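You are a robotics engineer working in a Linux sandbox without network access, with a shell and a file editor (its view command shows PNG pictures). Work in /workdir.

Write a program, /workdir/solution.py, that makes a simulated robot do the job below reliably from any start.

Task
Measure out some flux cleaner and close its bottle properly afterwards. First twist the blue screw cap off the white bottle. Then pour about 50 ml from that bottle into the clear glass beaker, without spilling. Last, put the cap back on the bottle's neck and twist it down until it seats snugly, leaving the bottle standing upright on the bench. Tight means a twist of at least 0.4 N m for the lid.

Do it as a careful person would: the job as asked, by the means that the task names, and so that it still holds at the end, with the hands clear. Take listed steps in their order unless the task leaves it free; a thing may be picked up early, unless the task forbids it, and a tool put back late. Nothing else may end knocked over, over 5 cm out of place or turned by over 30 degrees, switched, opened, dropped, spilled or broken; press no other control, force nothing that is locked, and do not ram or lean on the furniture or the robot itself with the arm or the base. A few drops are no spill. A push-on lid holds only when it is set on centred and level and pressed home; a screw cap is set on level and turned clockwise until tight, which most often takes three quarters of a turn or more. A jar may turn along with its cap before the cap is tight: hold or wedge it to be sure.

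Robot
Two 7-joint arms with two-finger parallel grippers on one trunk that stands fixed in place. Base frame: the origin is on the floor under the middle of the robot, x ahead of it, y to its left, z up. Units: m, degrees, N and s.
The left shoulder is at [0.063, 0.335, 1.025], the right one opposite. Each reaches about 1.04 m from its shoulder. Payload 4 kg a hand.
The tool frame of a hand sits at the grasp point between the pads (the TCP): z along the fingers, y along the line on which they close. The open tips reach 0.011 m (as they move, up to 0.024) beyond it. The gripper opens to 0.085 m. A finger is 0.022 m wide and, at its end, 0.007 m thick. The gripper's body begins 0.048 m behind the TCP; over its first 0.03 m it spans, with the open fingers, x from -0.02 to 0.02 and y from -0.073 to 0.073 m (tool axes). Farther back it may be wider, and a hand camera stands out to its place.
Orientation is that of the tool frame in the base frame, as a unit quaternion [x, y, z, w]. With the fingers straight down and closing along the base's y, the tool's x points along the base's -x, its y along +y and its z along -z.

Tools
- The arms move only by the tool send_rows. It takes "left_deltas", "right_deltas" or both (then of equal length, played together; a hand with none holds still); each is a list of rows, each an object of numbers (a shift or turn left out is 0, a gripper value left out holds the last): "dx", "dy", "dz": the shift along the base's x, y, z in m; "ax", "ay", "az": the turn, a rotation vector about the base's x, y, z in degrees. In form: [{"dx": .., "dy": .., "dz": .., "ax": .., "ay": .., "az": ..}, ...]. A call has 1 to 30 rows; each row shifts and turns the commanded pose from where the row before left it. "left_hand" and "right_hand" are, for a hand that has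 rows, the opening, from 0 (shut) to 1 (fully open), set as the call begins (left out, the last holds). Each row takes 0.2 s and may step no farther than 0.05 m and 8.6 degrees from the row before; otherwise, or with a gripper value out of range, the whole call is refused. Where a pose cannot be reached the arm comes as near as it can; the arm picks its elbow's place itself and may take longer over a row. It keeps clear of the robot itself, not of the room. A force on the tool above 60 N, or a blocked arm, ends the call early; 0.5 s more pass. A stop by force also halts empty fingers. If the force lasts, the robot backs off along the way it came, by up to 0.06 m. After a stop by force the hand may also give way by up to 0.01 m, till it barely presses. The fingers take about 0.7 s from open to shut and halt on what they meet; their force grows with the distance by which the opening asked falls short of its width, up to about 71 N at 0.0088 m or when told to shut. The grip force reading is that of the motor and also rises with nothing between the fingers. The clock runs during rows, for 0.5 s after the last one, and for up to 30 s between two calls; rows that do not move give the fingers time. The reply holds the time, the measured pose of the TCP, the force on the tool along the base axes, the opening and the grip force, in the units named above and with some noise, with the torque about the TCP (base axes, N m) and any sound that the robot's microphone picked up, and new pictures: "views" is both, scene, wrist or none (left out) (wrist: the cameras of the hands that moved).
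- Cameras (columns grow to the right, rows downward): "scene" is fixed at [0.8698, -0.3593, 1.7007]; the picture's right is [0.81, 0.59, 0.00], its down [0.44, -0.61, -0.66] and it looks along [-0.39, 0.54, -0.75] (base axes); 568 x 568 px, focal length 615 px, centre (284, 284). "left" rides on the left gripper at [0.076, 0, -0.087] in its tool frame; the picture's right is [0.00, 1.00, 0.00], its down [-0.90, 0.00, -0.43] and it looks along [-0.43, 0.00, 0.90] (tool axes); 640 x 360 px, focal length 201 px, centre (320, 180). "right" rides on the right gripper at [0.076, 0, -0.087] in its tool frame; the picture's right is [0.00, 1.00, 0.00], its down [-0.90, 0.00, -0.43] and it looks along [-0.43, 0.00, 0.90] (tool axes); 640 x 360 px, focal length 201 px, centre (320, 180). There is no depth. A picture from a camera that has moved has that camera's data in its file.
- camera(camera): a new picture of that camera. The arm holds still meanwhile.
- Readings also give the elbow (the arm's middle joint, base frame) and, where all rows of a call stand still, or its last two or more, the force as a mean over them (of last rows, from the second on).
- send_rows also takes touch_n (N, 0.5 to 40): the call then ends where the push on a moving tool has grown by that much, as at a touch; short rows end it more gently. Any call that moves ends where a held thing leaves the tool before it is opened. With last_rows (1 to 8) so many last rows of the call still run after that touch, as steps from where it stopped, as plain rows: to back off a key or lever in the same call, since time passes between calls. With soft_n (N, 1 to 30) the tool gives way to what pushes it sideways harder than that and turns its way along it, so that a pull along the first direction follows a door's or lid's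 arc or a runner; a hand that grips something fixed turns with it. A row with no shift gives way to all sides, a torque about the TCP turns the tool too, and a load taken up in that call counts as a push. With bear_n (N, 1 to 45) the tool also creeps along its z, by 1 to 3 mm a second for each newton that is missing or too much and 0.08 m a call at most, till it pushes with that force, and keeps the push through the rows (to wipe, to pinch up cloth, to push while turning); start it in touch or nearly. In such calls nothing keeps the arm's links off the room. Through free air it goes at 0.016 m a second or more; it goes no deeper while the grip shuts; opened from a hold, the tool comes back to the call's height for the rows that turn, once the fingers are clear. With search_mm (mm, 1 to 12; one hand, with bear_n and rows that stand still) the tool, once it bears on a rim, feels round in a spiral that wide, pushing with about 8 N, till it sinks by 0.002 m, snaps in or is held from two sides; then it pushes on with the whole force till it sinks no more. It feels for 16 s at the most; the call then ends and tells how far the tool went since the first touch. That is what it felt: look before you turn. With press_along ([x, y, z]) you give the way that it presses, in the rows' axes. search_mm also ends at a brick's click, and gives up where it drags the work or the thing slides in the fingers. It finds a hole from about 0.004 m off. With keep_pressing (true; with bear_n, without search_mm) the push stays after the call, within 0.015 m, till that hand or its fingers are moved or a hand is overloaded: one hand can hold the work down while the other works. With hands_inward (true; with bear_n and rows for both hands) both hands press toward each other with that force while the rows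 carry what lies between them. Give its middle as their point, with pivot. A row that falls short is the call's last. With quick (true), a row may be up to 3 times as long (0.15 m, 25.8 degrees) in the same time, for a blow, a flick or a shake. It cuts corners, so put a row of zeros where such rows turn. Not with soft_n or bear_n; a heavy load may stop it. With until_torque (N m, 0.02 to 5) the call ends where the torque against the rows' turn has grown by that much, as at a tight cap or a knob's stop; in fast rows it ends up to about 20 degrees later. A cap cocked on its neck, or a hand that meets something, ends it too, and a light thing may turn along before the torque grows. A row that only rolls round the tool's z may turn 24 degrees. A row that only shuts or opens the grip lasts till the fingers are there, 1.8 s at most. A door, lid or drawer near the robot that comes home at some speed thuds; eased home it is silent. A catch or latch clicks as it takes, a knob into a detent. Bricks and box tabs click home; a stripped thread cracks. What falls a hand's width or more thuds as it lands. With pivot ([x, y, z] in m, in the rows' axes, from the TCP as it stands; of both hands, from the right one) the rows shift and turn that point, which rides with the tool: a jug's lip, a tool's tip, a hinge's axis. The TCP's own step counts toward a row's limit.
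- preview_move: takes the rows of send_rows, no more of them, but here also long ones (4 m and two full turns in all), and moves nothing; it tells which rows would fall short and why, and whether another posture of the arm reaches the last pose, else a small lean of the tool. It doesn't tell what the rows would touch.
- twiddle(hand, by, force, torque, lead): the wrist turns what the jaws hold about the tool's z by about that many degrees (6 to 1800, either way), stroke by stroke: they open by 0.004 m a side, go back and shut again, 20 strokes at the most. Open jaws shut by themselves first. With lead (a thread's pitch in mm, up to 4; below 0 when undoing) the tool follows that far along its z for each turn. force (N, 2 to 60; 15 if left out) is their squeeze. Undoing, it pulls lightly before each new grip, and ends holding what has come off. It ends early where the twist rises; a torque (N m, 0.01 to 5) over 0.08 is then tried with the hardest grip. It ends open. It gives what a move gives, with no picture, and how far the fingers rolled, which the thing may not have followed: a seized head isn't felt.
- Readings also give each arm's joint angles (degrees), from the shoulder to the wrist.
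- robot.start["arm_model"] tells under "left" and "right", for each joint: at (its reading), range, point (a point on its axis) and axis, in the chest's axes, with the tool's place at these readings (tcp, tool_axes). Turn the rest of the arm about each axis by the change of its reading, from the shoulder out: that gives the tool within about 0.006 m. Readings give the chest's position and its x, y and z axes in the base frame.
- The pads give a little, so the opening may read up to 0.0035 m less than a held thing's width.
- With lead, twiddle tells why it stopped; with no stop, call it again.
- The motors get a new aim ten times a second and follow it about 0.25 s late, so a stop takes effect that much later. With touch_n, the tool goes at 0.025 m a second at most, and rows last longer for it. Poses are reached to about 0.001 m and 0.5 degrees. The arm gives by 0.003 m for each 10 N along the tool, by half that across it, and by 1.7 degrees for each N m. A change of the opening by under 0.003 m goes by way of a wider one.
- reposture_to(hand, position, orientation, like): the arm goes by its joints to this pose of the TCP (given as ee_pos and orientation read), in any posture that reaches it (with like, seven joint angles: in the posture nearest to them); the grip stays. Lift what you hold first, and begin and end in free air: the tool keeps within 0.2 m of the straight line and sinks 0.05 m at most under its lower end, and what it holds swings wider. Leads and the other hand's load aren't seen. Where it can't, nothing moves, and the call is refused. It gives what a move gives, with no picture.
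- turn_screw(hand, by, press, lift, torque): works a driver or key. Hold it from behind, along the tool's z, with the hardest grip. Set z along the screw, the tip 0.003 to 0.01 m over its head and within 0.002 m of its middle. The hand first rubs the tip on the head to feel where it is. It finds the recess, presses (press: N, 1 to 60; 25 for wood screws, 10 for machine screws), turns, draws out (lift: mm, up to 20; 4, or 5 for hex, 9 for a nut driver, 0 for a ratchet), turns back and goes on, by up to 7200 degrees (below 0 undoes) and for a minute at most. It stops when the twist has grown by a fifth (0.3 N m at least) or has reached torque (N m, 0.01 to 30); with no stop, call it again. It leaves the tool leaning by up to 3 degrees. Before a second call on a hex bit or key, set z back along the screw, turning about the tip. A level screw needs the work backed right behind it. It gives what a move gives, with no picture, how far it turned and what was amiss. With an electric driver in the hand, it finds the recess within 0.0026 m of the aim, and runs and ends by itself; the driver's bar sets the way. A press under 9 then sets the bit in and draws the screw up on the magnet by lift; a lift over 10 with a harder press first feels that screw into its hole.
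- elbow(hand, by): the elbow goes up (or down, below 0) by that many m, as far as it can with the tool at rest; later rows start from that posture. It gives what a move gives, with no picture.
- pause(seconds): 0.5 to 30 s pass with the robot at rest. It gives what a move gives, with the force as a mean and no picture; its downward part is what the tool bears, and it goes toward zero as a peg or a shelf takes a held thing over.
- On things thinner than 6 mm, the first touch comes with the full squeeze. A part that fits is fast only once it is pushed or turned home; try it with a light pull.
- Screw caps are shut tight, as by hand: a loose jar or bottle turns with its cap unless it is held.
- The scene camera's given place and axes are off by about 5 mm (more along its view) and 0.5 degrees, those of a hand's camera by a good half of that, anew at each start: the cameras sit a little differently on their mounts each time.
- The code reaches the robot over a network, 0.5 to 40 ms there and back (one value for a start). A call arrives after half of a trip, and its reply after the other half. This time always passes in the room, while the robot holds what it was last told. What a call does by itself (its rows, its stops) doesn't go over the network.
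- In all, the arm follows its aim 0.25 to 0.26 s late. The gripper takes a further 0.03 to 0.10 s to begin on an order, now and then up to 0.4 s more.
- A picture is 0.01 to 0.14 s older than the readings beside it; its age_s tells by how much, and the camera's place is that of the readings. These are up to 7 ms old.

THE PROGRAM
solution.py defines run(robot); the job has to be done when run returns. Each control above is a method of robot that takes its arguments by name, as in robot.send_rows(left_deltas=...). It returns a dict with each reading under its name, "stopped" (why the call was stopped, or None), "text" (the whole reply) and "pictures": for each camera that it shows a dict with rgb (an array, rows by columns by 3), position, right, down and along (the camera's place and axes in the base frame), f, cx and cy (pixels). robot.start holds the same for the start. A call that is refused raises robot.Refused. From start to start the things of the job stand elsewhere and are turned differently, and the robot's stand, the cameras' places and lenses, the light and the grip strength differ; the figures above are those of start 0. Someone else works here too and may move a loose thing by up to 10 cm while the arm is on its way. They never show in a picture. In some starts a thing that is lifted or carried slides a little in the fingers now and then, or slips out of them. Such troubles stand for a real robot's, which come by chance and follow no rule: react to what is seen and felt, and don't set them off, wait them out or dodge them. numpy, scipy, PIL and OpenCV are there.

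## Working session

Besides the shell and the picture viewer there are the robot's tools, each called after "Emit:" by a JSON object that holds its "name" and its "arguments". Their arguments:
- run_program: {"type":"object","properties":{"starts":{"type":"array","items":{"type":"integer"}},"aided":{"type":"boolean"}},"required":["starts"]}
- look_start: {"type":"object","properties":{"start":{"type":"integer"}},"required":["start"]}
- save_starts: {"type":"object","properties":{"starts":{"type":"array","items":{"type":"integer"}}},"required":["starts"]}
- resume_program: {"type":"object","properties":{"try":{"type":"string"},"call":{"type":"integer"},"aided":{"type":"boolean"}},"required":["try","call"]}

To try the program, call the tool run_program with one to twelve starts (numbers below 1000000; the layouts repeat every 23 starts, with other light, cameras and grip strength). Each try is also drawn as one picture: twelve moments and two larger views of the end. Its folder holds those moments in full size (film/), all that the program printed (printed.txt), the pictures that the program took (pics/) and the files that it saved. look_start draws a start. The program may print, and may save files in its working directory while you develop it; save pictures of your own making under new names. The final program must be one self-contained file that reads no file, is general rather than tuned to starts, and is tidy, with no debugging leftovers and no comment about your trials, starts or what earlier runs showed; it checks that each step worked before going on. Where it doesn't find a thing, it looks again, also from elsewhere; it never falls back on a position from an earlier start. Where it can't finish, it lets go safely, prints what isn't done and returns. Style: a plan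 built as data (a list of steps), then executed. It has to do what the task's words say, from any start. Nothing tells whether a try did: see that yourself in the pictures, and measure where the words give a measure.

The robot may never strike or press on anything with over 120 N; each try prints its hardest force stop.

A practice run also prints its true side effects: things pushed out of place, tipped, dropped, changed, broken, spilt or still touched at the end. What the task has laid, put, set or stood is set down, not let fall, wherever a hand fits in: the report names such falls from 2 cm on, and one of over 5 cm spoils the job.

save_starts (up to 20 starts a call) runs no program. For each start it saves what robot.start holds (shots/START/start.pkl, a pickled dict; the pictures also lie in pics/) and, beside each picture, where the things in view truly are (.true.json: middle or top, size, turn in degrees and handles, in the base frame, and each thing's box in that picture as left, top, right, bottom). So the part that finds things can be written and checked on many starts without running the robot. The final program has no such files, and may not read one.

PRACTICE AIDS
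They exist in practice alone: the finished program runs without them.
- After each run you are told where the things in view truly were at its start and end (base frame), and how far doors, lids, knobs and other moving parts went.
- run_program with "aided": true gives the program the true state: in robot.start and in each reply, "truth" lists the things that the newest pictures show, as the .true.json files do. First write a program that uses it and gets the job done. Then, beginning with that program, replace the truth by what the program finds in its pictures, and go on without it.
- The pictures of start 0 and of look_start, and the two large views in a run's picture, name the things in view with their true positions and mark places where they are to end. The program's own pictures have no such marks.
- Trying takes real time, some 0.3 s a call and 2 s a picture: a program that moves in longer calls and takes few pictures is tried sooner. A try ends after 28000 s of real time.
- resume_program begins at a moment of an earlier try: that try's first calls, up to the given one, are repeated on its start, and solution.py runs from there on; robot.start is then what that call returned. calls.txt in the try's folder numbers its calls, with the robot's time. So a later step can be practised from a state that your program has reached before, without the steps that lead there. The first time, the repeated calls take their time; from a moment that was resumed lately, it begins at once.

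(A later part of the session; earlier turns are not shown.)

Emit:
{"name": "run_program", "arguments": {"starts": [1,2,3,4,5,6,7,8,9,10,11,16], "aided": true}}

```text
start 1: the program ran to its end; ended at 154 s after 77 calls; force stops 0; side effects: wash tipped; picture: runs/008_start1/film.png
truly, at the start (base frame, m): flux cleaner bottle middle [0.724, -0.019, 0.984], turned 13.0 degrees; lab beaker middle [0.928, -0.022, 0.947], turned -125.0 degrees; lot card middle [0.56, 0.27, 0.9], turned -93.0 degrees; lid middle [0.724, -0.019, 1.063], turned 13.0 degrees
truly, at the end (base frame, m): flux cleaner bottle middle [1.06, -0.165, 0.933], turned 17.0 degrees; lab beaker middle [0.928, -0.022, 0.947], turned -125.0 degrees; marker pen middle [0.57, -0.5, 0.909], turned -70.0 degrees; lot card middle [0.56, 0.27, 0.9], turned -93.0 degrees; steel parts dish middle [0.737, -0.27, 0.921], turned -90.0 degrees; ink pad middle [0.79, 0.3, 0.908], turned -90.0 degrees; desk fan vanes middle [0.884, -0.764, 1.165], turned to 0.0 degrees (shut 0.0, open 180.0); magnifying glass middle [0.59, -0.73, 0.909], turned -95.0 degrees; flux cleaner spray bottle trigger middle [1.037, 0.141, 1.08], turned to -0.0 degrees (shut 0.0, open 20.0); flux cleaner spray bottle middle [1.037, 0.11, 1.012], turned -90.0 degrees; desk fan speed dial middle [0.856, -0.759, 0.947], turned to 0.0 degrees (shut 0.0, open 120.0); lot card middle [0.56, 0.43, 0.9], turned -88.0 degrees
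truly, parts that move: flux cleaner spray bottle trigger turns from 0 (shut) to 20 (open) degrees: -0 at the start, -0 to -0 on the way, -0 at the end; left side bench drawer slides from 0 (shut) to 415 (open) mm: 0 at the start, 0 to 0 on the way, 0 at the end; right side bench drawer slides from 0 (shut) to 415 (open) mm: 0 at the start, 0 to 0 on the way, 0 at the end; desk fan vanes turns from 0 (shut) to 180 (open) degrees: 0 at the start, 0 to 0 on the way, 0 at the end; desk fan speed dial turns from 0 (shut) to 120 (open) degrees: 0 at the start, 0 to 0 on the way, 0 at the end
id in hand [-57.2 354.8 413.4] tilt 90 gap 0.0003;  
tilt 83.38 [0.1, -0.1, 0.15]
51 94.7 pour1 send_rows  flux in hand [ 10.3 -77.8 260.9] tilt 90 gap 0.0; lid in hand [-57.3 354.8 413.3] tilt 90 gap 0.0003;  
53 98.3 view2 send_rows  flux in hand [ 21.6 -88.2 176.1] tilt 90 gap 0.0; lid in hand [-57.2 354.8 413.4] tilt 90 gap 0.0003;  
54 101.2 view2 send_rows  flux in hand [ 34.  -95.9 173.4] tilt 90 gap 0.0; lid in hand [-57.2 354.8 413.4] tilt 90 gap 0.0003;  
55 109.7 view2 pause  flux in hand [ 34.  -95.9 173.4] tilt 90 gap 0.0; lid in hand [-57.3 354.8 413.4] tilt 90 gap 0.0003;  
tilt 84.93 [0.0, 0.01, 0.02]
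57 113.9 pour2 send_rows  flux in hand [ 13.5 -78.4 260.7] tilt 90 gap 0.0; lid in hand [-57.3 354.8 413.3] tilt 90 gap 0.0003;  
59 118.8 view3 send_rows  flux in hand [-112.8   58.8  286. ] tilt 90 gap 0.0; lid in hand [-57.3 354.8 413.4] tilt 90 gap 0.0003;  
60 122.5 view3 send_rows  flux in hand [-154.5 -363.1   96.5] tilt 90 gap 0.0; lid in hand [-57.3 354.8 413.5] tilt 90 gap 0.0003;  
61 124.7 view3 send_rows  flux in hand [-209.4 -267.   104.6] tilt 90 gap 0.0; lid in hand [-57.2 354.8 413.4] tilt 90 gap 0.0003;  
62 127.0 view3 send_rows  flux in hand [-209.  -266.7  105.2] tilt 90 gap 0.0; lid in hand [-137.9  244.4  349.4] tilt 90 gap 0.0003;  
63 128.5 view3 send_rows  flux in hand [-209. -267.  105.] tilt 90 gap 0.0; lid in hand [-138.7  245.3  319.6] tilt 90 gap 0.0003;  
66 132.5 above send_rows  flux in hand [-209.1 -267.1  105. ] tilt 90 gap 0.0; lid in hand [-138.9  245.1  289.9] tilt 90 gap 0.0003;  
69 134.5 seton twiddle  flux in hand [-209.1 -267.1  105. ] tilt 90 gap 0.0; lid in hand [-138.9  245.   290.2] tilt 90 gap 0.0003; the jaws are shut, and hold nothing ['fingers rolled: 0.0', 'strokes: 0']
70 137.1 seton send_rows  flux in hand [-209. -267.  105.] tilt 90 gap 0.0; lid in hand [-56.7 353.1 414.9] tilt 90 gap 0.0003;  
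lid-bottle 0.007845471727578391
72 139.2 shut send_rows  flux in hand [-152.8 -361.3   94. ] tilt 90 gap 0.0; lid in hand [-57.4 354.1 413.6] tilt 90 gap 0.0003;  
73 142.8 shut send_rows  flux in hand [-91.8 -32.4 391.5] tilt 90 gap 0.0;  
74 144.9 shut send_rows  flux in hand [  3.  -30.  372.7] tilt 90 gap 0.0; lid in hand [-57.3 354.2 413.6] tilt 90 gap 0.0003;  
75 149.0 shut send_rows  flux in hand [ 37.1 -29.1 365.4] tilt 90 gap 0.0; lid in hand [-57.3 354.2 413.6] tilt 90 gap 0.0003;  
76 151.1 shut send_rows  lid in hand [-57.3 354.3 413.5] tilt 90 gap 0.0003;  
77 154.2 shut send_rows

start 2: the program ran to its end; ended at 223 s after 77 calls; force stops 0; side effects: none; picture: runs/008_start2/film.png
truly, at the start (base frame, m): flux cleaner bottle middle [0.763, 0.131, 0.984], turned -114.0 degrees; lab beaker middle [0.779, -0.07, 0.947], turned -132.0 degrees
truly, at the end (base frame, m): flux cleaner bottle middle [0.759, 0.132, 0.984], turned -121.0 degrees; lab beaker middle [0.779, -0.07, 0.947], turned -132.0 degrees; lot card middle [0.71, 0.27, 0.9], turned -93.0 degrees; lid middle [0.642, -0.432, 0.908], turned 20.0 degrees; marker pen middle [0.72, -0.5, 0.909], turned -70.0 degrees; steel parts dish middle [0.731, -0.27, 0.921], turned -90.0 degrees; lot card middle [0.71, 0.43, 0.9], turned -88.0 degrees; ink pad middle [0.94, 0.3, 0.908], turned -90.0 degrees; flux cleaner spray bottle trigger middle [1.031, 0.141, 1.08], turned to -0.0 degrees (shut 0.0, open 20.0); flux cleaner spray bottle middle [1.031, 0.11, 1.012], turned -90.0 degrees; rubber stamp middle [0.91, 0.43, 0.939], turned -90.0 degrees; magnifying glass middle [0.74, -0.73, 0.909], turned -95.0 degrees
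truly, parts that move: flux cleaner spray bottle trigger turns from 0 (shut) to 20 (open) degrees: -0 at the start, -0 to -0 on the way, -0 at the end; left side bench drawer slides from 0 (shut) to 415 (open) mm: 0 at the start, 0 to 0 on the way, 0 at the end; right side bench drawer slides from 0 (shut) to 415 (open) mm: 0 at the start, 0 to 0 on the way, 0 at the end
3 send_rows  flux in hand [-12.3   0.2  -2.2] tilt 5 gap 0.065; lid in hand [-0.4 -0.4 14.4] tilt 22 gap 0.0329;  
60 169.6 view3 send_rows  flux in hand [-12.5   0.3  -3. ] tilt 5 gap 0.065; lid in hand [-0.2 -0.2 14.6] tilt 22 gap 0.0329;  
61 171.8 view3 send_rows  flux in hand [-12.   -0.4  -2.5] tilt 22 gap 0.065; lid in hand [-0.4 -0.4 14.5] tilt 22 gap 0.0329;  
62 173.9 view3 send_rows  flux in hand [-11.9  -0.1  -2.9] tilt 23 gap 0.065; lid in hand [-0.2  0.  14.7] tilt 22 gap 0.0329;  
63 175.5 view3 send_rows  flux in hand [-12.   -0.1  -2.8] tilt 23 gap 0.065; lid in hand [-0.6 -0.  15.2] tilt 22 gap 0.0329;  
66 178.3 above send_rows  flux in hand [-12.5  -0.   -2.7] tilt 23 gap 0.065; lid in hand [-0.1  0.2 15. ] tilt 22 gap 0.0329; stopped in row 11 (right hand): the force on the tool changed by as much as was asked; the commanded pose now lies on the row's line, as far along as the tool got 
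STOP stopped in row 11 (right hand): the force on the tool changed by as much as was asked; the commanded pose now lies on the row's line, as far along as the tool got
69 204.1 seton twiddle  flux in hand [-12.    0.   -2.8] tilt 23 gap 0.065; lid in hand [-188.6  106.1  162.6] tilt 0 gap 0.0002; the grip shut on nothing ['heard: thud', 'fingers rolled: 310.0', 'strokes: 2']
70 206.5 seton send_rows  flux in hand [-12.    0.1  -2.6] tilt 23 gap 0.065; lid in hand [-95.3   5.8 259. ] tilt 0 gap 0.0002;  
lid-bottle -0.053251322488664786
72 208.7 shut send_rows  flux in hand [-14.7   0.   -3.2] tilt 6 gap 0.0648; lid in hand [-95.3   5.  259.3] tilt 0 gap 0.0002;  
73 213.8 shut send_rows  flux in hand [-16.6   0.1  -5.3] tilt 4 gap 0.0648; lid in hand [-95.3   5.1 259.3] tilt 0 gap 0.0002;  
74 215.9 shut send_rows  flux in hand [-16.2  -0.1  -5.7] tilt 4 gap 0.0648; lid in hand [-95.2   5.  259.3] tilt 0 gap 0.0002;  
75 217.9 shut send_rows  flux in hand [-16.4   0.1  -5.1] tilt 4 gap 0.0648; lid in hand [-95.2   5.  259.3] tilt 0 gap 0.0002; stopped in row 7 (left hand): the force on the tool changed by as much as was asked; the commanded pose now lies on the row's line, as far along as the tool got 
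STOP stopped in row 7 (left hand): the force on the tool changed by as much as was asked; the commanded pose now lies on the row's line, as far along as the tool got
76 219.4 shut send_rows  flux MOVED [ 0.004 -0.001 -0.001]; lid in hand [-95.2   5.  259.3] tilt 0 gap 0.0002;  
77 222.6 shut send_rows  lid in hand [-95.2   5.  259.2] tilt 0 gap 0.0002;

start 3: the program crashed; ended at 66 s after 32 calls; force stops 0; side effects: wash is still touched; wash/cap is still touched; picture: runs/008_start3/film.png
truly, at the start (base frame, m): flux cleaner bottle middle [0.757, -0.09, 0.984], turned -96.0 degrees; lab beaker middle [0.954, -0.223, 0.947], turned 36.0 degrees
truly, at the end (base frame, m): flux cleaner bottle middle [0.745, 0.282, 1.04], turned -48.0 degrees; lab beaker middle [0.954, -0.223, 0.947], turned 36.0 degrees; lid middle [0.676, 0.367, 1.158], turned -84.0 degrees; lot card middle [0.76, 0.27, 0.9], turned -93.0 degrees; lot card middle [0.76, 0.43, 0.9], turned -88.0 degrees; ink pad middle [0.99, 0.3, 0.908], turned -90.0 degrees; rubber stamp middle [0.96, 0.43, 0.939], turned -90.0 degrees; flux cleaner spray bottle trigger middle [1.031, 0.141, 1.08], turned to -0.0 degrees (shut 0.0, open 20.0); flux cleaner spray bottle middle [1.031, 0.11, 1.012], turned -90.0 degrees; parts scale tare button middle [0.724, 0.615, 0.919], slid to -0.0 (shut 0.0, open 0.002); parts scale middle [0.81, 0.67, 0.909], turned -90.0 degrees
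truly, parts that move: right side bench drawer slides from 0 (shut) to 415 (open) mm: 0 at the start, 0 to 0 on the way, 0 at the end; flux cleaner spray bottle trigger turns from 0 (shut) to 20 (open) degrees: -0 at the start, -0 to -0 on the way, -0 at the end; left side bench drawer slides from 0 (shut) to 415 (open) mm: 0 at the start, 0 to 0 on the way, 0 at the end; parts scale tare button slides from 0 (shut) to 2 (open) mm: -0 at the start, -0 to -0 on the way, -0 at the end
(np.float64(0.6875462769048054), (array([ 0.72      , -0.3       ,  1.11850351]), np.float64(-58.89404124771148), 22))
right (0.0, np.float64(19.366904133470527)) (0.0, (np.float64(7.1407916181929005), -1)) (np.float64(0.6875462769048054), (array([0.72      , 0.3       , 1.11850351]), np.float64(58.89404124771148), -22))
6 4.3 survey send_rows   
7 12.1 survey reposture_to   
[-2.2, 22.7, -26.2, 124.4, -6.5, -43.9, 13.7]
9 13.4 stand send_rows   
11 15.4 pre send_rows   
13 17.1 at send_rows  flux in hand [-3.6 -0.   1.3] tilt 0 gap 0.0666;  
15 19.1 gripped send_rows  flux in hand [-3.8  0.   1.8] tilt 0 gap 0.0666;  
16 27.6 gripped pause  flux in hand [-3.4  0.2  1.6] tilt 0 gap 0.0666;  
weight [-0.01, -0.04, -2.5]
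17 29.2 carry send_rows  flux in hand [-3.  -0.3  1.6] tilt 0 gap 0.0666;  
18 33.7 carry send_rows  flux in hand [-3.8 -0.4  0.5] tilt 1 gap 0.0663;  
19 36.0 carry send_rows  flux in hand [-4.3 -0.1  0.5] tilt 22 gap 0.0663;  
lid-mouth [-0.00481897 -0.00072904 -0.00072638]
21 39.0 work send_rows  flux in hand [-4.1 -0.7  0.6] tilt 22 gap 0.0663;  
[2.6, 35.5, 20.9, 36.2, -27.0, 92.8, 128.7]
24 40.9 hover send_rows  flux in hand [-4.1 -0.6  0.6] tilt 22 gap 0.0663;  
27 61.7 oncap twiddle  flux in hand [-4.8 -0.  -1.2] tilt 22 gap 0.0651; lid in hand [ 2.   0.1 15.3] tilt 23 gap 0.033; it has come off its thread and is still held ['fingers rolled: -301.0', 'strokes: 3']
[16.6, 40.6, 55.5, 45.5, -51.3, 91.8, -160.8]
30 63.5 off send_rows  flux in hand [-4.5 -0.5 -0.6] tilt 22 gap 0.0651; lid in hand [ 1.9 -0.6 15.5] tilt 23 gap 0.033;  
33 65.6 lifted send_rows  flux in hand [-5.  -0.2 -1.3] tilt 22 gap 0.0651; lid in hand [ 1.2 -0.4 14.8] tilt 22 gap 0.033;  
SHORT left [ 0.03465202 -0.07274711 -0.01160638] [16.2, 48.5, 97.5, 47.0, -83.7, 113.3, -175.6] ['time_s: 65.6', 'left hand out of reach, approached as far as the arm can: row 4 (row 4: joint 7 at its end (1 is at the shoulder); short by 0.006 m and 2.0 degrees)', "left joints allow a turn about the tool's z of: [350.0, 0.0]"]
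Traceback (most recent call last):
  File "solution.py", line 203, in run
    b.follow(C,[away],0.02,8); b.snap('away',H,C)
    ~~~~~~~~^^^^^^^^^^^^^^^^^
  File "solution.py", line 122, in follow
    raise Trouble('short')
<run_path>.Trouble: short

start 4: the program crashed; ended at 23 s after 14 calls; force stops 0; side effects: wash is still touched; picture: runs/008_start4/film.png
truly, at the start (base frame, m): flux cleaner bottle middle [0.632, 0.268, 0.984], turned -3.0 degrees; lab beaker middle [0.646, 0.058, 0.947], turned -52.0 degrees; lid middle [0.632, 0.268, 1.063], turned -3.0 degrees; steel parts dish middle [0.696, -0.22, 0.921], turned -90.0 degrees
truly, at the end (base frame, m): flux cleaner bottle middle [0.644, 0.278, 0.984], turned -2.0 degrees; lab beaker middle [0.646, 0.058, 0.947], turned -52.0 degrees; lid middle [0.645, 0.278, 1.064], turned -2.0 degrees; lot card middle [0.71, 0.32, 0.9], turned -93.0 degrees; lot card middle [0.71, 0.48, 0.9], turned -88.0 degrees; ink pad middle [0.94, 0.35, 0.908], turned -90.0 degrees; left side bench drawer middle [0.787, 0.404, 0.778], slid to 0.0 (shut 0.0, open 0.415); rubber stamp middle [0.91, 0.48, 0.939], turned -90.0 degrees; flux cleaner spray bottle trigger middle [0.996, 0.191, 1.08], turned to -0.0 degrees (shut 0.0, open 20.0); flux cleaner spray bottle middle [0.996, 0.16, 1.012], turned -90.0 degrees; parts scale tare button middle [0.674, 0.665, 0.919], slid to -0.0 (shut 0.0, open 0.002)
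truly, parts that move: flux cleaner spray bottle trigger turns from 0 (shut) to 20 (open) degrees: -0 at the start, -0 to -0 on the way, -0 at the end; left side bench drawer slides from 0 (shut) to 415 (open) mm: 0 at the start, 0 to 0 on the way, 0 at the end; parts scale tare button slides from 0 (shut) to 2 (open) mm: -0 at the start, -0 to -0 on the way, -0 at the end
1 0.0  start   
2 1.4  send_rows   
3 3.9  send_rows   
left (np.float64(0.6700855546317609), np.float64(23.319223739311383)) (0.25, (np.float64(-45.29992559794202), 1)) (np.float64(0.6875462769048054), (array([ 0.72      , -0.3       ,  1.11850351]), np.float64(-58.89404124771148), 22))
right (0.015625, np.float64(41.51128274828462)) (np.float64(0.008617601218612294), (np.float64(33.84772060947347), -1)) (np.float64(0.8023590356507875), (array([0.72      , 0.3       , 1.11850351]), np.float64(58.89404124771148), -22))
6 6.0 survey send_rows   
7 14.4 survey reposture_to   
[45.6, 29.3, -7.2, 108.3, -17.9, -37.4, 15.7]
9 16.6 stand send_rows   
11 18.5 pre send_rows   
13 20.5 at send_rows  flux in hand [-4.   0.2  1.2] tilt 0 gap 0.0655;  
15 23.2 gripped send_rows  flux in hand [-61.   -0.3  26.8] tilt 0 gap 0.0451;  
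SHORT right [1.0e-03 1.0e-04 1.1e-02] [45.6, 45.2, -5.4, 88.1, -15.5, -33.7, 15.4] ['time_s: 23.2', "right joints allow a turn about the tool's z of: [340.0, -350.0]"]
Traceback (most recent call last):
  File "solution.py", line 184, in run
    if b.follow(H,[(G+0.05*UP,R)],0.008) or b.now[H+'_finger_gap']<0.06:
       ~~~~~~~~^^^^^^^^^^^^^^^^^^^^^^^^^
  File "solution.py", line 122, in follow
    raise Trouble('short')
<run_path>.Trouble: short

start 5: the program crashed; ended at 66 s after 32 calls; force stops 0; side effects: wash is still touched; wash/cap is still touched; picture: runs/008_start5/film.png
truly, at the start (base frame, m): flux cleaner bottle middle [0.651, 0.014, 0.984], turned 74.0 degrees; lab beaker middle [0.837, -0.073, 0.947], turned -96.0 degrees; lid middle [0.651, 0.014, 1.063], turned 74.0 degrees; marker pen middle [0.57, -0.3, 0.909], turned -70.0 degrees; steel parts dish middle [0.61, -0.118, 0.921], turned -90.0 degrees
truly, at the end (base frame, m): flux cleaner bottle middle [0.747, 0.233, 1.04], turned 107.0 degrees; lab beaker middle [0.837, -0.073, 0.947], turned -96.0 degrees; lid middle [0.676, 0.326, 1.16], turned 76.0 degrees; flux cleaner spray bottle middle [0.91, 0.261, 1.012], turned -90.0 degrees; flux cleaner spray bottle trigger middle [0.91, 0.292, 1.08], turned to -0.0 degrees (shut 0.0, open 20.0); ink pad middle [0.79, 0.5, 0.908], turned -90.0 degrees; lot card middle [0.56, 0.47, 0.9], turned -93.0 degrees; steel parts dish middle [0.61, -0.118, 0.921], turned -90.0 degrees; rubber stamp middle [0.76, 0.63, 0.939], turned -90.0 degrees; lot card middle [0.56, 0.63, 0.9], turned -88.0 degrees
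truly, parts that move: right side bench drawer slides from 0 (shut) to 415 (open) mm: 0 at the start, 0 to 0 on the way, 0 at the end; flux cleaner spray bottle trigger turns from 0 (shut) to 20 (open) degrees: -0 at the start, -0 to -0 on the way, -0 at the end; left side bench drawer slides from 0 (shut) to 415 (open) mm: 0 at the start, 0 to 0 on the way, 0 at the end
array([ 0.72      , -0.3       ,  1.11850351]), np.float64(-58.89404124771148), 22))
right (np.float64(0.10592042581918934), np.float64(20.562893051301682)) (0.0, (np.float64(18.63381497984481), -1)) (np.float64(0.6875462769048054), (array([0.72      , 0.3       , 1.11850351]), np.float64(58.89404124771148), -22))
6 4.4 survey send_rows   
7 11.9 survey reposture_to   
[36.3, 16.8, -9.2, 131.3, -32.4, -50.7, 19.5]
9 13.2 stand send_rows   
11 15.2 pre send_rows   
13 17.0 at send_rows  flux in hand [-4.3 -0.5  1.1] tilt 0 gap 0.0669;  
15 19.0 gripped send_rows  flux in hand [-4.7 -0.4  0.9] tilt 0 gap 0.0669;  
16 27.5 gripped pause  flux in hand [-4.6 -0.2  0.9] tilt 0 gap 0.0669;  
weight [0.07, -0.06, -2.52]
17 29.1 carry send_rows  flux in hand [-4.4  0.4  1.3] tilt 0 gap 0.0669;  
18 33.0 carry send_rows  flux in hand [-4.8  0.1  0.8] tilt 0 gap 0.0669;  
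19 35.9 carry send_rows  flux in hand [-4.3 -0.2  1.6] tilt 22 gap 0.0669;  
lid-mouth [-0.00484206  0.00037126  0.00130315]
21 38.9 work send_rows  flux in hand [-4.5 -0.1  1.7] tilt 22 gap 0.0669;  
[6.3, 35.9, 18.7, 35.2, -25.0, 92.8, 125.8]
24 40.9 hover send_rows  flux in hand [-4.5 -0.2  1.7] tilt 22 gap 0.0669;  
27 62.5 oncap twiddle  flux in hand [-4.6 -0.3  1.7] tilt 22 gap 0.0669; lid in hand [-0.3 -0.1 16. ] tilt 21 gap 0.0334; it has come off its thread and is still held ['fingers rolled: -291.0', 'strokes: 3']
[19.7, 40.9, 52.8, 43.4, -49.0, 91.4, -154.5]
30 64.1 off send_rows  flux in hand [-4.5 -0.2  1.7] tilt 22 gap 0.0669; lid in hand [-0.8  0.2 15.4] tilt 22 gap 0.0334;  
33 66.2 lifted send_rows  flux in hand [-4.6 -0.3  1.7] tilt 22 gap 0.0669; lid in hand [-1.1 -0.3 15.3] tilt 22 gap 0.0334;  
SHORT left [ 0.03207982 -0.06555306 -0.00950638] [20.6, 50.5, 104.3, 47.7, -88.9, 116.3, -175.2] ['time_s: 66.2', 'left hand out of reach, approached as far as the arm can: row 5 (row 5: joint 6, 7 at its end (1 is at the shoulder); short by 0.005 m and 3.0 degrees)', "left joints allow a turn about the tool's z of: [350.0, 0.0]"]
Traceback (most recent call last):
  File "solution.py", line 203, in run
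    b.follow(C,[away],0.02,8); b.snap('away',H,C)
    ~~~~~~~~^^^^^^^^^^^^^^^^^
  File "solution.py", line 122, in follow
    raise Trouble('short')
<run_path>.Trouble: short

start 6: the program ran to its end; ended at 238 s after 77 calls; force stops 0; side effects: none; picture: runs/008_start6/film.png
truly, at the start (base frame, m): flux cleaner bottle middle [0.814, 0.093, 0.984], turned -80.0 degrees; lab beaker middle [0.831, -0.052, 0.947], turned -133.0 degrees; steel parts dish middle [0.683, -0.17, 0.921], turned -90.0 degrees
truly, at the end (base frame, m): flux cleaner bottle middle [0.814, 0.093, 0.984], turned -84.0 degrees; lab beaker middle [0.831, -0.052, 0.947], turned -133.0 degrees; lid middle [0.814, 0.093, 1.063], turned 88.0 degrees; marker pen middle [0.72, -0.4, 0.909], turned -70.0 degrees; flux cleaner spray bottle trigger middle [0.983, 0.241, 1.08], turned to -0.0 degrees (shut 0.0, open 20.0); flux cleaner spray bottle middle [0.983, 0.21, 1.012], turned -90.0 degrees; lot card middle [0.71, 0.37, 0.9], turned -93.0 degrees; steel parts dish middle [0.683, -0.17, 0.921], turned -90.0 degrees; magnifying glass middle [0.74, -0.63, 0.909], turned -95.0 degrees; ink pad middle [0.94, 0.4, 0.908], turned -90.0 degrees; lot card middle [0.71, 0.53, 0.9], turned -88.0 degrees
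truly, parts that move: flux cleaner spray bottle trigger turns from 0 (shut) to 20 (open) degrees: -0 at the start, -0 to -0 on the way, -0 at the end; left side bench drawer slides from 0 (shut) to 415 (open) mm: 0 at the start, 0 to 0 on the way, 0 at the end; right side bench drawer slides from 0 (shut) to 415 (open) mm: 0 at the start, 0 to 0 on the way, 0 at the end
nd [-0.   0.  16.7] tilt 22 gap 0.0335;  
54 144.3 view2 send_rows  flux in hand [-4.5 -0.3  2.3] tilt 85 gap 0.0671; lid in hand [-0.   0.  16.7] tilt 22 gap 0.0335;  
55 152.8 view2 pause  flux in hand [-5.4  0.2  2.1] tilt 85 gap 0.0671; lid in hand [-0.   0.  16.7] tilt 22 gap 0.0335;  
tilt 84.56 [0.07, -0.09, -2.11]
57 156.9 pour2 send_rows  flux in hand [-5.2  0.3  2.4] tilt 60 gap 0.0671; lid in hand [-0.   0.1 16.6] tilt 22 gap 0.0335;  
59 162.0 view3 send_rows  flux in hand [-4.7 -0.4  2.5] tilt 0 gap 0.0671; lid in hand [-0.1  0.1 16.8] tilt 22 gap 0.0335;  
60 165.7 view3 send_rows  flux in hand [-5.   0.2  2.2] tilt 0 gap 0.0671; lid in hand [ 0.  -0.  16.7] tilt 22 gap 0.0335;  
61 167.8 view3 send_rows  flux in hand [-5.   0.6  1.9] tilt 22 gap 0.0671; lid in hand [-0.1  0.1 16.8] tilt 22 gap 0.0335;  
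62 169.9 view3 send_rows  flux in hand [-5.1 -0.2  2.6] tilt 22 gap 0.0671; lid in hand [ 0.1 -0.3 15.9] tilt 22 gap 0.0335;  
63 171.4 view3 send_rows  flux in hand [-4.9 -0.1  2.5] tilt 22 gap 0.0671; lid in hand [ 0.3 -0.4 16.3] tilt 22 gap 0.0335;  
66 173.6 above send_rows  flux in hand [-5.4  0.3  1.8] tilt 22 gap 0.0671; lid in hand [ 0.5 -0.  16.2] tilt 22 gap 0.0335; stopped in row 8 (right hand): the force on the tool changed by as much as was asked; the commanded pose now lies on the row's line, as far along as the tool got 
STOP stopped in row 8 (right hand): the force on the tool changed by as much as was asked; the commanded pose now lies on the row's line, as far along as the tool got
69 219.7 seton twiddle  flux in hand [-5.6  0.3  0.6] tilt 22 gap 0.0668; the twist at the wrist rose to the torque asked for ['fingers rolled: 554.0', 'strokes: 5']
70 222.0 seton send_rows  flux in hand [-5.4  0.3  0.6] tilt 22 gap 0.0668;  
lid-bottle 0.07972666687806305
72 224.1 shut send_rows  flux in hand [-5.2  0.2  0.9] tilt 0 gap 0.0668;  
73 228.8 shut send_rows  flux in hand [-5.7  0.3  1.2] tilt 0 gap 0.0668;  
74 230.9 shut send_rows  flux in hand [-5.2  0.2  1. ] tilt 0 gap 0.0668;  
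75 233.9 shut send_rows  flux in hand [-5.2 -0.1  1.2] tilt 0 gap 0.0668; stopped in row 12 (left hand): the force on the tool changed by as much as was asked; the commanded pose now lies on the row's line, as far along as the tool got 
STOP stopped in row 12 (left hand): the force on the tool changed by as much as was asked; the commanded pose now lies on the row's line, as far along as the tool got
76 235.4 shut send_rows   
77 238.5 shut send_rows

start 7: the program ran to its end; ended at 206 s after 77 calls; force stops 1, the hardest at 60 N; side effects: wash/cap is still touched; picture: runs/008_start7/film.png
truly, at the start (base frame, m): flux cleaner bottle middle [0.731, 0.2, 0.984], turned 114.0 degrees; lab beaker middle [0.909, 0.193, 0.947], turned -92.0 degrees; lid middle [0.731, 0.2, 1.063], turned 114.0 degrees
truly, at the end (base frame, m): flux cleaner bottle middle [0.709, 0.21, 0.984], turned 113.0 degrees; lab beaker middle [0.909, 0.193, 0.947], turned -92.0 degrees; lid middle [0.646, -0.437, 1.158], turned 70.0 degrees; lot card middle [0.71, 0.37, 0.9], turned -93.0 degrees; marker pen middle [0.72, -0.4, 0.909], turned -70.0 degrees; lot card middle [0.71, 0.53, 0.9], turned -88.0 degrees; magnifying glass middle [0.74, -0.63, 0.909], turned -95.0 degrees; ink pad middle [0.94, 0.4, 0.908], turned -90.0 degrees; steel parts dish middle [0.76, -0.116, 0.921], turned -90.0 degrees; flux cleaner spray bottle trigger middle [1.06, 0.295, 1.08], turned to -0.0 degrees (shut 0.0, open 20.0); rubber stamp middle [0.91, 0.53, 0.939], turned -90.0 degrees; flux cleaner spray bottle middle [1.06, 0.264, 1.012], turned -90.0 degrees
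truly, parts that move: left side bench drawer slides from 0 (shut) to 415 (open) mm: 0 at the start, 0 to 0 on the way, 0 at the end; flux cleaner spray bottle trigger turns from 0 (shut) to 20 (open) degrees: -0 at the start, -0 to -0 on the way, -0 at the end; right side bench drawer slides from 0 (shut) to 415 (open) mm: 0 at the start, 0 to 0 on the way, 0 at the end
_rows  flux in hand [-18.8   0.5 -13. ] tilt 23 gap 0.0651; lid in hand [ 0.3 -0.2 27.6] tilt 22 gap 0.0335;  
63 181.4 view3 send_rows  flux in hand [-18.9   0.3 -13.1] tilt 23 gap 0.0651; lid in hand [-0.3 -0.2 27.9] tilt 22 gap 0.0335;  
66 183.5 above send_rows  flux in hand [-18.7  -0.4 -13.5] tilt 23 gap 0.0651; lid in hand [ 0.2  0.7 27.5] tilt 22 gap 0.0335; stopped in row 8 (right hand): the force on the tool changed by as much as was asked; the commanded pose now lies on the row's line, as far along as the tool got 
STOP stopped in row 8 (right hand): the force on the tool changed by as much as was asked; the commanded pose now lies on the row's line, as far along as the tool got
69 187.5 seton twiddle  flux in hand [-18.2  -0.4 -13.5] tilt 23 gap 0.0651; lid in hand [-0.1  0.1 28.1] tilt 22 gap 0.0335; the force on the tool passed its limit at 60 N (the readings are from after the stop); the commanded pose is now the measured one ['stops so far: 1, the hardest at 60 N', 'fingers rolled: 31.0', 'strokes: 1']
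70 189.8 seton send_rows  flux in hand [-17.9  -0.2 -12.8] tilt 23 gap 0.0651; lid in hand [-0.1 -0.3 27.6] tilt 22 gap 0.0335;  ['stops so far: 1, the hardest at 60 N']
lid-bottle 0.18339954969649946
72 192.1 shut send_rows  flux in hand [-18.    0.  -12.9] tilt 7 gap 0.0651; lid in hand [ 0.6 -0.3 27.5] tilt 22 gap 0.0335;  ['stops so far: 1, the hardest at 60 N']
73 197.8 shut send_rows  flux in hand [-18.1   0.2 -12.6] tilt 6 gap 0.0651; lid in hand [ 0.6 -0.3 27.6] tilt 22 gap 0.0335;  ['stops so far: 1, the hardest at 60 N']
74 199.9 shut send_rows  flux in hand [-18.5  -0.  -13.3] tilt 6 gap 0.0651; lid in hand [ 0.6 -0.3 27.7] tilt 22 gap 0.0335;  ['stops so far: 1, the hardest at 60 N']
75 201.6 shut send_rows  flux in hand [-18.6  -0.2 -12.5] tilt 6 gap 0.0651; lid in hand [ 0.6 -0.2 27.6] tilt 22 gap 0.0335; stopped in row 6 (left hand): the force on the tool changed by as much as was asked; the commanded pose now lies on the row's line, as far along as the tool got ['stops so far: 1, the hardest at 60 N']
STOP stopped in row 6 (left hand): the force on the tool changed by as much as was asked; the commanded pose now lies on the row's line, as far along as the tool got
76 203.1 shut send_rows  lid in hand [ 0.6 -0.2 27.6] tilt 22 gap 0.0335;  ['stops so far: 1, the hardest at 60 N']
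77 206.2 shut send_rows  flux MOVED [-0.009  0.003 -0.002]; lid in hand [ 0.6 -0.2 27.6] tilt 22 gap 0.0335;  ['stops so far: 1, the hardest at 60 N']

start 8: the program ran to its end; ended at 221 s after 77 calls; force stops 0; side effects: none; picture: runs/008_start8/film.png
truly, at the start (base frame, m): flux cleaner bottle middle [0.892, 0.23, 0.984], turned 142.0 degrees; lab beaker middle [0.687, -0.012, 0.947], turned -38.0 degrees
truly, at the end (base frame, m): flux cleaner bottle middle [0.893, 0.231, 0.984], turned 141.0 degrees; lab beaker middle [0.687, -0.012, 0.947], turned -38.0 degrees; lid middle [0.893, 0.231, 1.063], turned -97.0 degrees; flux cleaner spray bottle trigger middle [1.027, 0.241, 1.08], turned to -0.0 degrees (shut 0.0, open 20.0); lot card middle [0.71, 0.37, 0.9], turned -93.0 degrees; flux cleaner spray bottle middle [1.027, 0.21, 1.012], turned -90.0 degrees; ink pad middle [0.94, 0.4, 0.908], turned -90.0 degrees; marker pen middle [0.72, -0.4, 0.909], turned -70.0 degrees; rubber stamp middle [0.91, 0.53, 0.939], turned -90.0 degrees; magnifying glass middle [0.74, -0.63, 0.909], turned -95.0 degrees; steel parts dish middle [0.727, -0.17, 0.921], turned -90.0 degrees
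truly, parts that move: flux cleaner spray bottle trigger turns from 0 (shut) to 20 (open) degrees: -0 at the start, -0 to -0 on the way, -0 at the end; left side bench drawer slides from 0 (shut) to 415 (open) mm: 0 at the start, 0 to 0 on the way, 0 at the end; right side bench drawer slides from 0 (shut) to 415 (open) mm: 0 at the start, 0 to 0 on the way, 0 at the end
 [-0.7  0.1 14.6] tilt 22 gap 0.0334;  
54 149.9 view2 send_rows  flux in hand [-4.7  0.2  2. ] tilt 85 gap 0.0673; lid in hand [-0.7  0.1 14.6] tilt 22 gap 0.0334;  
55 158.4 view2 pause  flux in hand [-4.7  0.2  2. ] tilt 85 gap 0.0673; lid in hand [-0.7  0.1 14.6] tilt 22 gap 0.0334;  
tilt 84.87 [0.06, -0.07, -2.04]
57 162.8 pour2 send_rows  flux in hand [-5.2 -0.2  2.1] tilt 60 gap 0.0673; lid in hand [-0.8  0.1 14.5] tilt 22 gap 0.0334;  
59 167.9 view3 send_rows  flux in hand [-5.2  0.6  2.4] tilt 0 gap 0.0673; lid in hand [-0.9  0.1 14.7] tilt 22 gap 0.0334;  
60 172.1 view3 send_rows  flux in hand [-4.9 -0.   2.7] tilt 0 gap 0.0673; lid in hand [-0.8 -0.  14.6] tilt 22 gap 0.0334;  
61 174.2 view3 send_rows  flux in hand [-4.9  0.1  2. ] tilt 22 gap 0.0673; lid in hand [-0.7  0.1 14.6] tilt 22 gap 0.0334;  
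62 176.3 view3 send_rows  flux in hand [-5.4 -0.   1.8] tilt 22 gap 0.0673; lid in hand [-1.1  0.8 14.7] tilt 22 gap 0.0334;  
63 177.8 view3 send_rows  flux in hand [-5.2  0.1  1.8] tilt 22 gap 0.0673; lid in hand [-1.2  0.5 15.2] tilt 22 gap 0.0334;  
66 181.2 above send_rows  flux in hand [-5.2  0.2  1.9] tilt 22 gap 0.0673; lid in hand [-1.3  0.3 15. ] tilt 22 gap 0.0334; stopped in row 14 (right hand): the force on the tool changed by as much as was asked; the commanded pose now lies on the row's line, as far along as the tool got 
STOP stopped in row 14 (right hand): the force on the tool changed by as much as was asked; the commanded pose now lies on the row's line, as far along as the tool got
69 200.6 seton twiddle  flux in hand [-4.5 -0.2  1.9] tilt 22 gap 0.0673; the twist at the wrist rose to the torque asked for ['fingers rolled: 247.0', 'strokes: 3']
70 202.9 seton send_rows  flux in hand [-4.5 -0.1  1.9] tilt 22 gap 0.0673;  
lid-bottle 0.07912022619374123
72 205.0 shut send_rows  flux in hand [-5.5  0.2  2.1] tilt 0 gap 0.0673;  
73 211.2 shut send_rows  flux in hand [-5.  -0.5  2.3] tilt 0 gap 0.0673;  
74 213.3 shut send_rows  flux in hand [-5.3 -0.2  2. ] tilt 0 gap 0.0673;  
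75 216.4 shut send_rows  flux in hand [-5.  -0.5  1.8] tilt 0 gap 0.0673; stopped in row 13 (left hand): the force on the tool changed by as much as was asked; the commanded pose now lies on the row's line, as far along as the tool got 
STOP stopped in row 13 (left hand): the force on the tool changed by as much as was asked; the commanded pose now lies on the row's line, as far along as the tool got
76 217.9 shut send_rows   
77 221.1 shut send_rows

start 9: the program crashed; ended at 66 s after 32 calls; force stops 0; side effects: wash is still touched; wash/cap is still touched; picture: runs/008_start9/film.png
truly, at the start (base frame, m): flux cleaner bottle middle [0.84, 0.088, 0.984], turned 135.0 degrees; lab beaker middle [0.957, -0.022, 0.947], turned -124.0 degrees; lot card middle [0.56, 0.37, 0.9], turned -93.0 degrees; marker pen middle [0.57, -0.4, 0.909], turned -70.0 degrees
truly, at the end (base frame, m): flux cleaner bottle middle [0.747, 0.282, 1.037], turned 165.0 degrees; lab beaker middle [0.957, -0.022, 0.947], turned -124.0 degrees; lid middle [0.676, 0.362, 1.155], turned 129.0 degrees; ink pad middle [0.79, 0.4, 0.908], turned -90.0 degrees; lot card middle [0.56, 0.37, 0.9], turned -93.0 degrees; rubber stamp middle [0.76, 0.53, 0.939], turned -90.0 degrees; flux cleaner spray bottle trigger middle [1.055, 0.241, 1.08], turned to -0.0 degrees (shut 0.0, open 20.0); flux cleaner spray bottle middle [1.055, 0.21, 1.012], turned -90.0 degrees; lot card middle [0.56, 0.53, 0.9], turned -88.0 degrees; sponge middle [0.95, 0.55, 0.916]
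truly, parts that move: flux cleaner spray bottle trigger turns from 0 (shut) to 20 (open) degrees: -0 at the start, -0 to -0 on the way, -0 at the end; left side bench drawer slides from 0 (shut) to 415 (open) mm: 0 at the start, 0 to 0 on the way, 0 at the end
875462769048054), (array([ 0.72      , -0.3       ,  1.11850351]), np.float64(-58.89404124771148), 22))
right (0.0, np.float64(28.471317463617357)) (0.0, (np.float64(19.235969447667), -1)) (np.float64(0.6875462769048054), (array([0.72      , 0.3       , 1.11850351]), np.float64(58.89404124771148), -22))
6 4.2 survey send_rows   
7 12.1 survey reposture_to   
[20.5, 35.2, -11.1, 97.0, -5.0, -30.0, 10.5]
9 13.5 stand send_rows   
11 15.4 pre send_rows   
13 17.3 at send_rows  flux in hand [-3.9 -0.1  0.7] tilt 0 gap 0.0652;  
15 19.3 gripped send_rows  flux in hand [-4.   0.3  1.2] tilt 0 gap 0.0652;  
16 27.8 gripped pause  flux in hand [-3.6 -0.1  1.3] tilt 0 gap 0.0652;  
weight [-0.05, 0.0, -2.56]
17 29.4 carry send_rows  flux in hand [-3.6  0.6  0.9] tilt 0 gap 0.0652;  
18 32.5 carry send_rows  flux in hand [-8.2 -0.5  0.5] tilt 2 gap 0.0652;  
19 34.6 carry send_rows  flux in hand [-8.7 -0.1  0. ] tilt 22 gap 0.0652;  
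lid-mouth [-9.75493894e-03  3.41527539e-06 -1.77506807e-03]
21 37.6 work send_rows  flux in hand [-8.3 -0.2  0.4] tilt 22 gap 0.0652;  
[-0.3, 35.2, 13.3, 35.8, -21.7, 92.2, 126.8]
24 40.3 hover send_rows  flux in hand [-8.5 -0.4  0.4] tilt 22 gap 0.0652;  
27 62.2 oncap twiddle  flux in hand [-8.6 -0.2  0.5] tilt 22 gap 0.0652; lid in hand [ 4.9  0.6 19.1] tilt 21 gap 0.0332; it has come off its thread and is still held ['fingers rolled: -301.0', 'strokes: 3']
[15.1, 40.2, 51.1, 44.1, -48.3, 90.9, -163.1]
30 63.9 off send_rows  flux in hand [-8.6 -0.2  0.5] tilt 22 gap 0.0652; lid in hand [ 4.6  0.2 19.1] tilt 21 gap 0.0332;  
33 66.0 lifted send_rows  flux in hand [-7.8  0.2  0.3] tilt 22 gap 0.0652; lid in hand [ 5.3 -0.1 18.6] tilt 21 gap 0.0332;  
SHORT left [ 0.03705202 -0.07544711 -0.01010638] [15.6, 51.7, 106.1, 46.3, -92.6, 117.5, -175.3] ['time_s: 66.0', 'left hand out of reach, approached as far as the arm can: row 4 (row 4: joint 6, 7 at its end (1 is at the shoulder); short by 0.008 m and 3.0 degrees)', "left joints allow a turn about the tool's z of: [350.0, 0.0]"]
Traceback (most recent call last):
  File "solution.py", line 203, in run
    b.follow(C,[away],0.02,8); b.snap('away',H,C)
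    ~~~~~~~~^^^^^^^^^^^^^^^^^
  File "solution.py", line 122, in follow
    raise Trouble('short')
<run_path>.Trouble: short

start 10: the program crashed; ended at 72 s after 32 calls; force stops 0; side effects: wash is still touched; wash/cap is still touched; picture: runs/008_start10/film.png
truly, at the start (base frame, m): flux cleaner bottle middle [0.837, -0.059, 0.984], turned 87.0 degrees; lab beaker middle [0.873, 0.041, 0.947], turned -87.0 degrees
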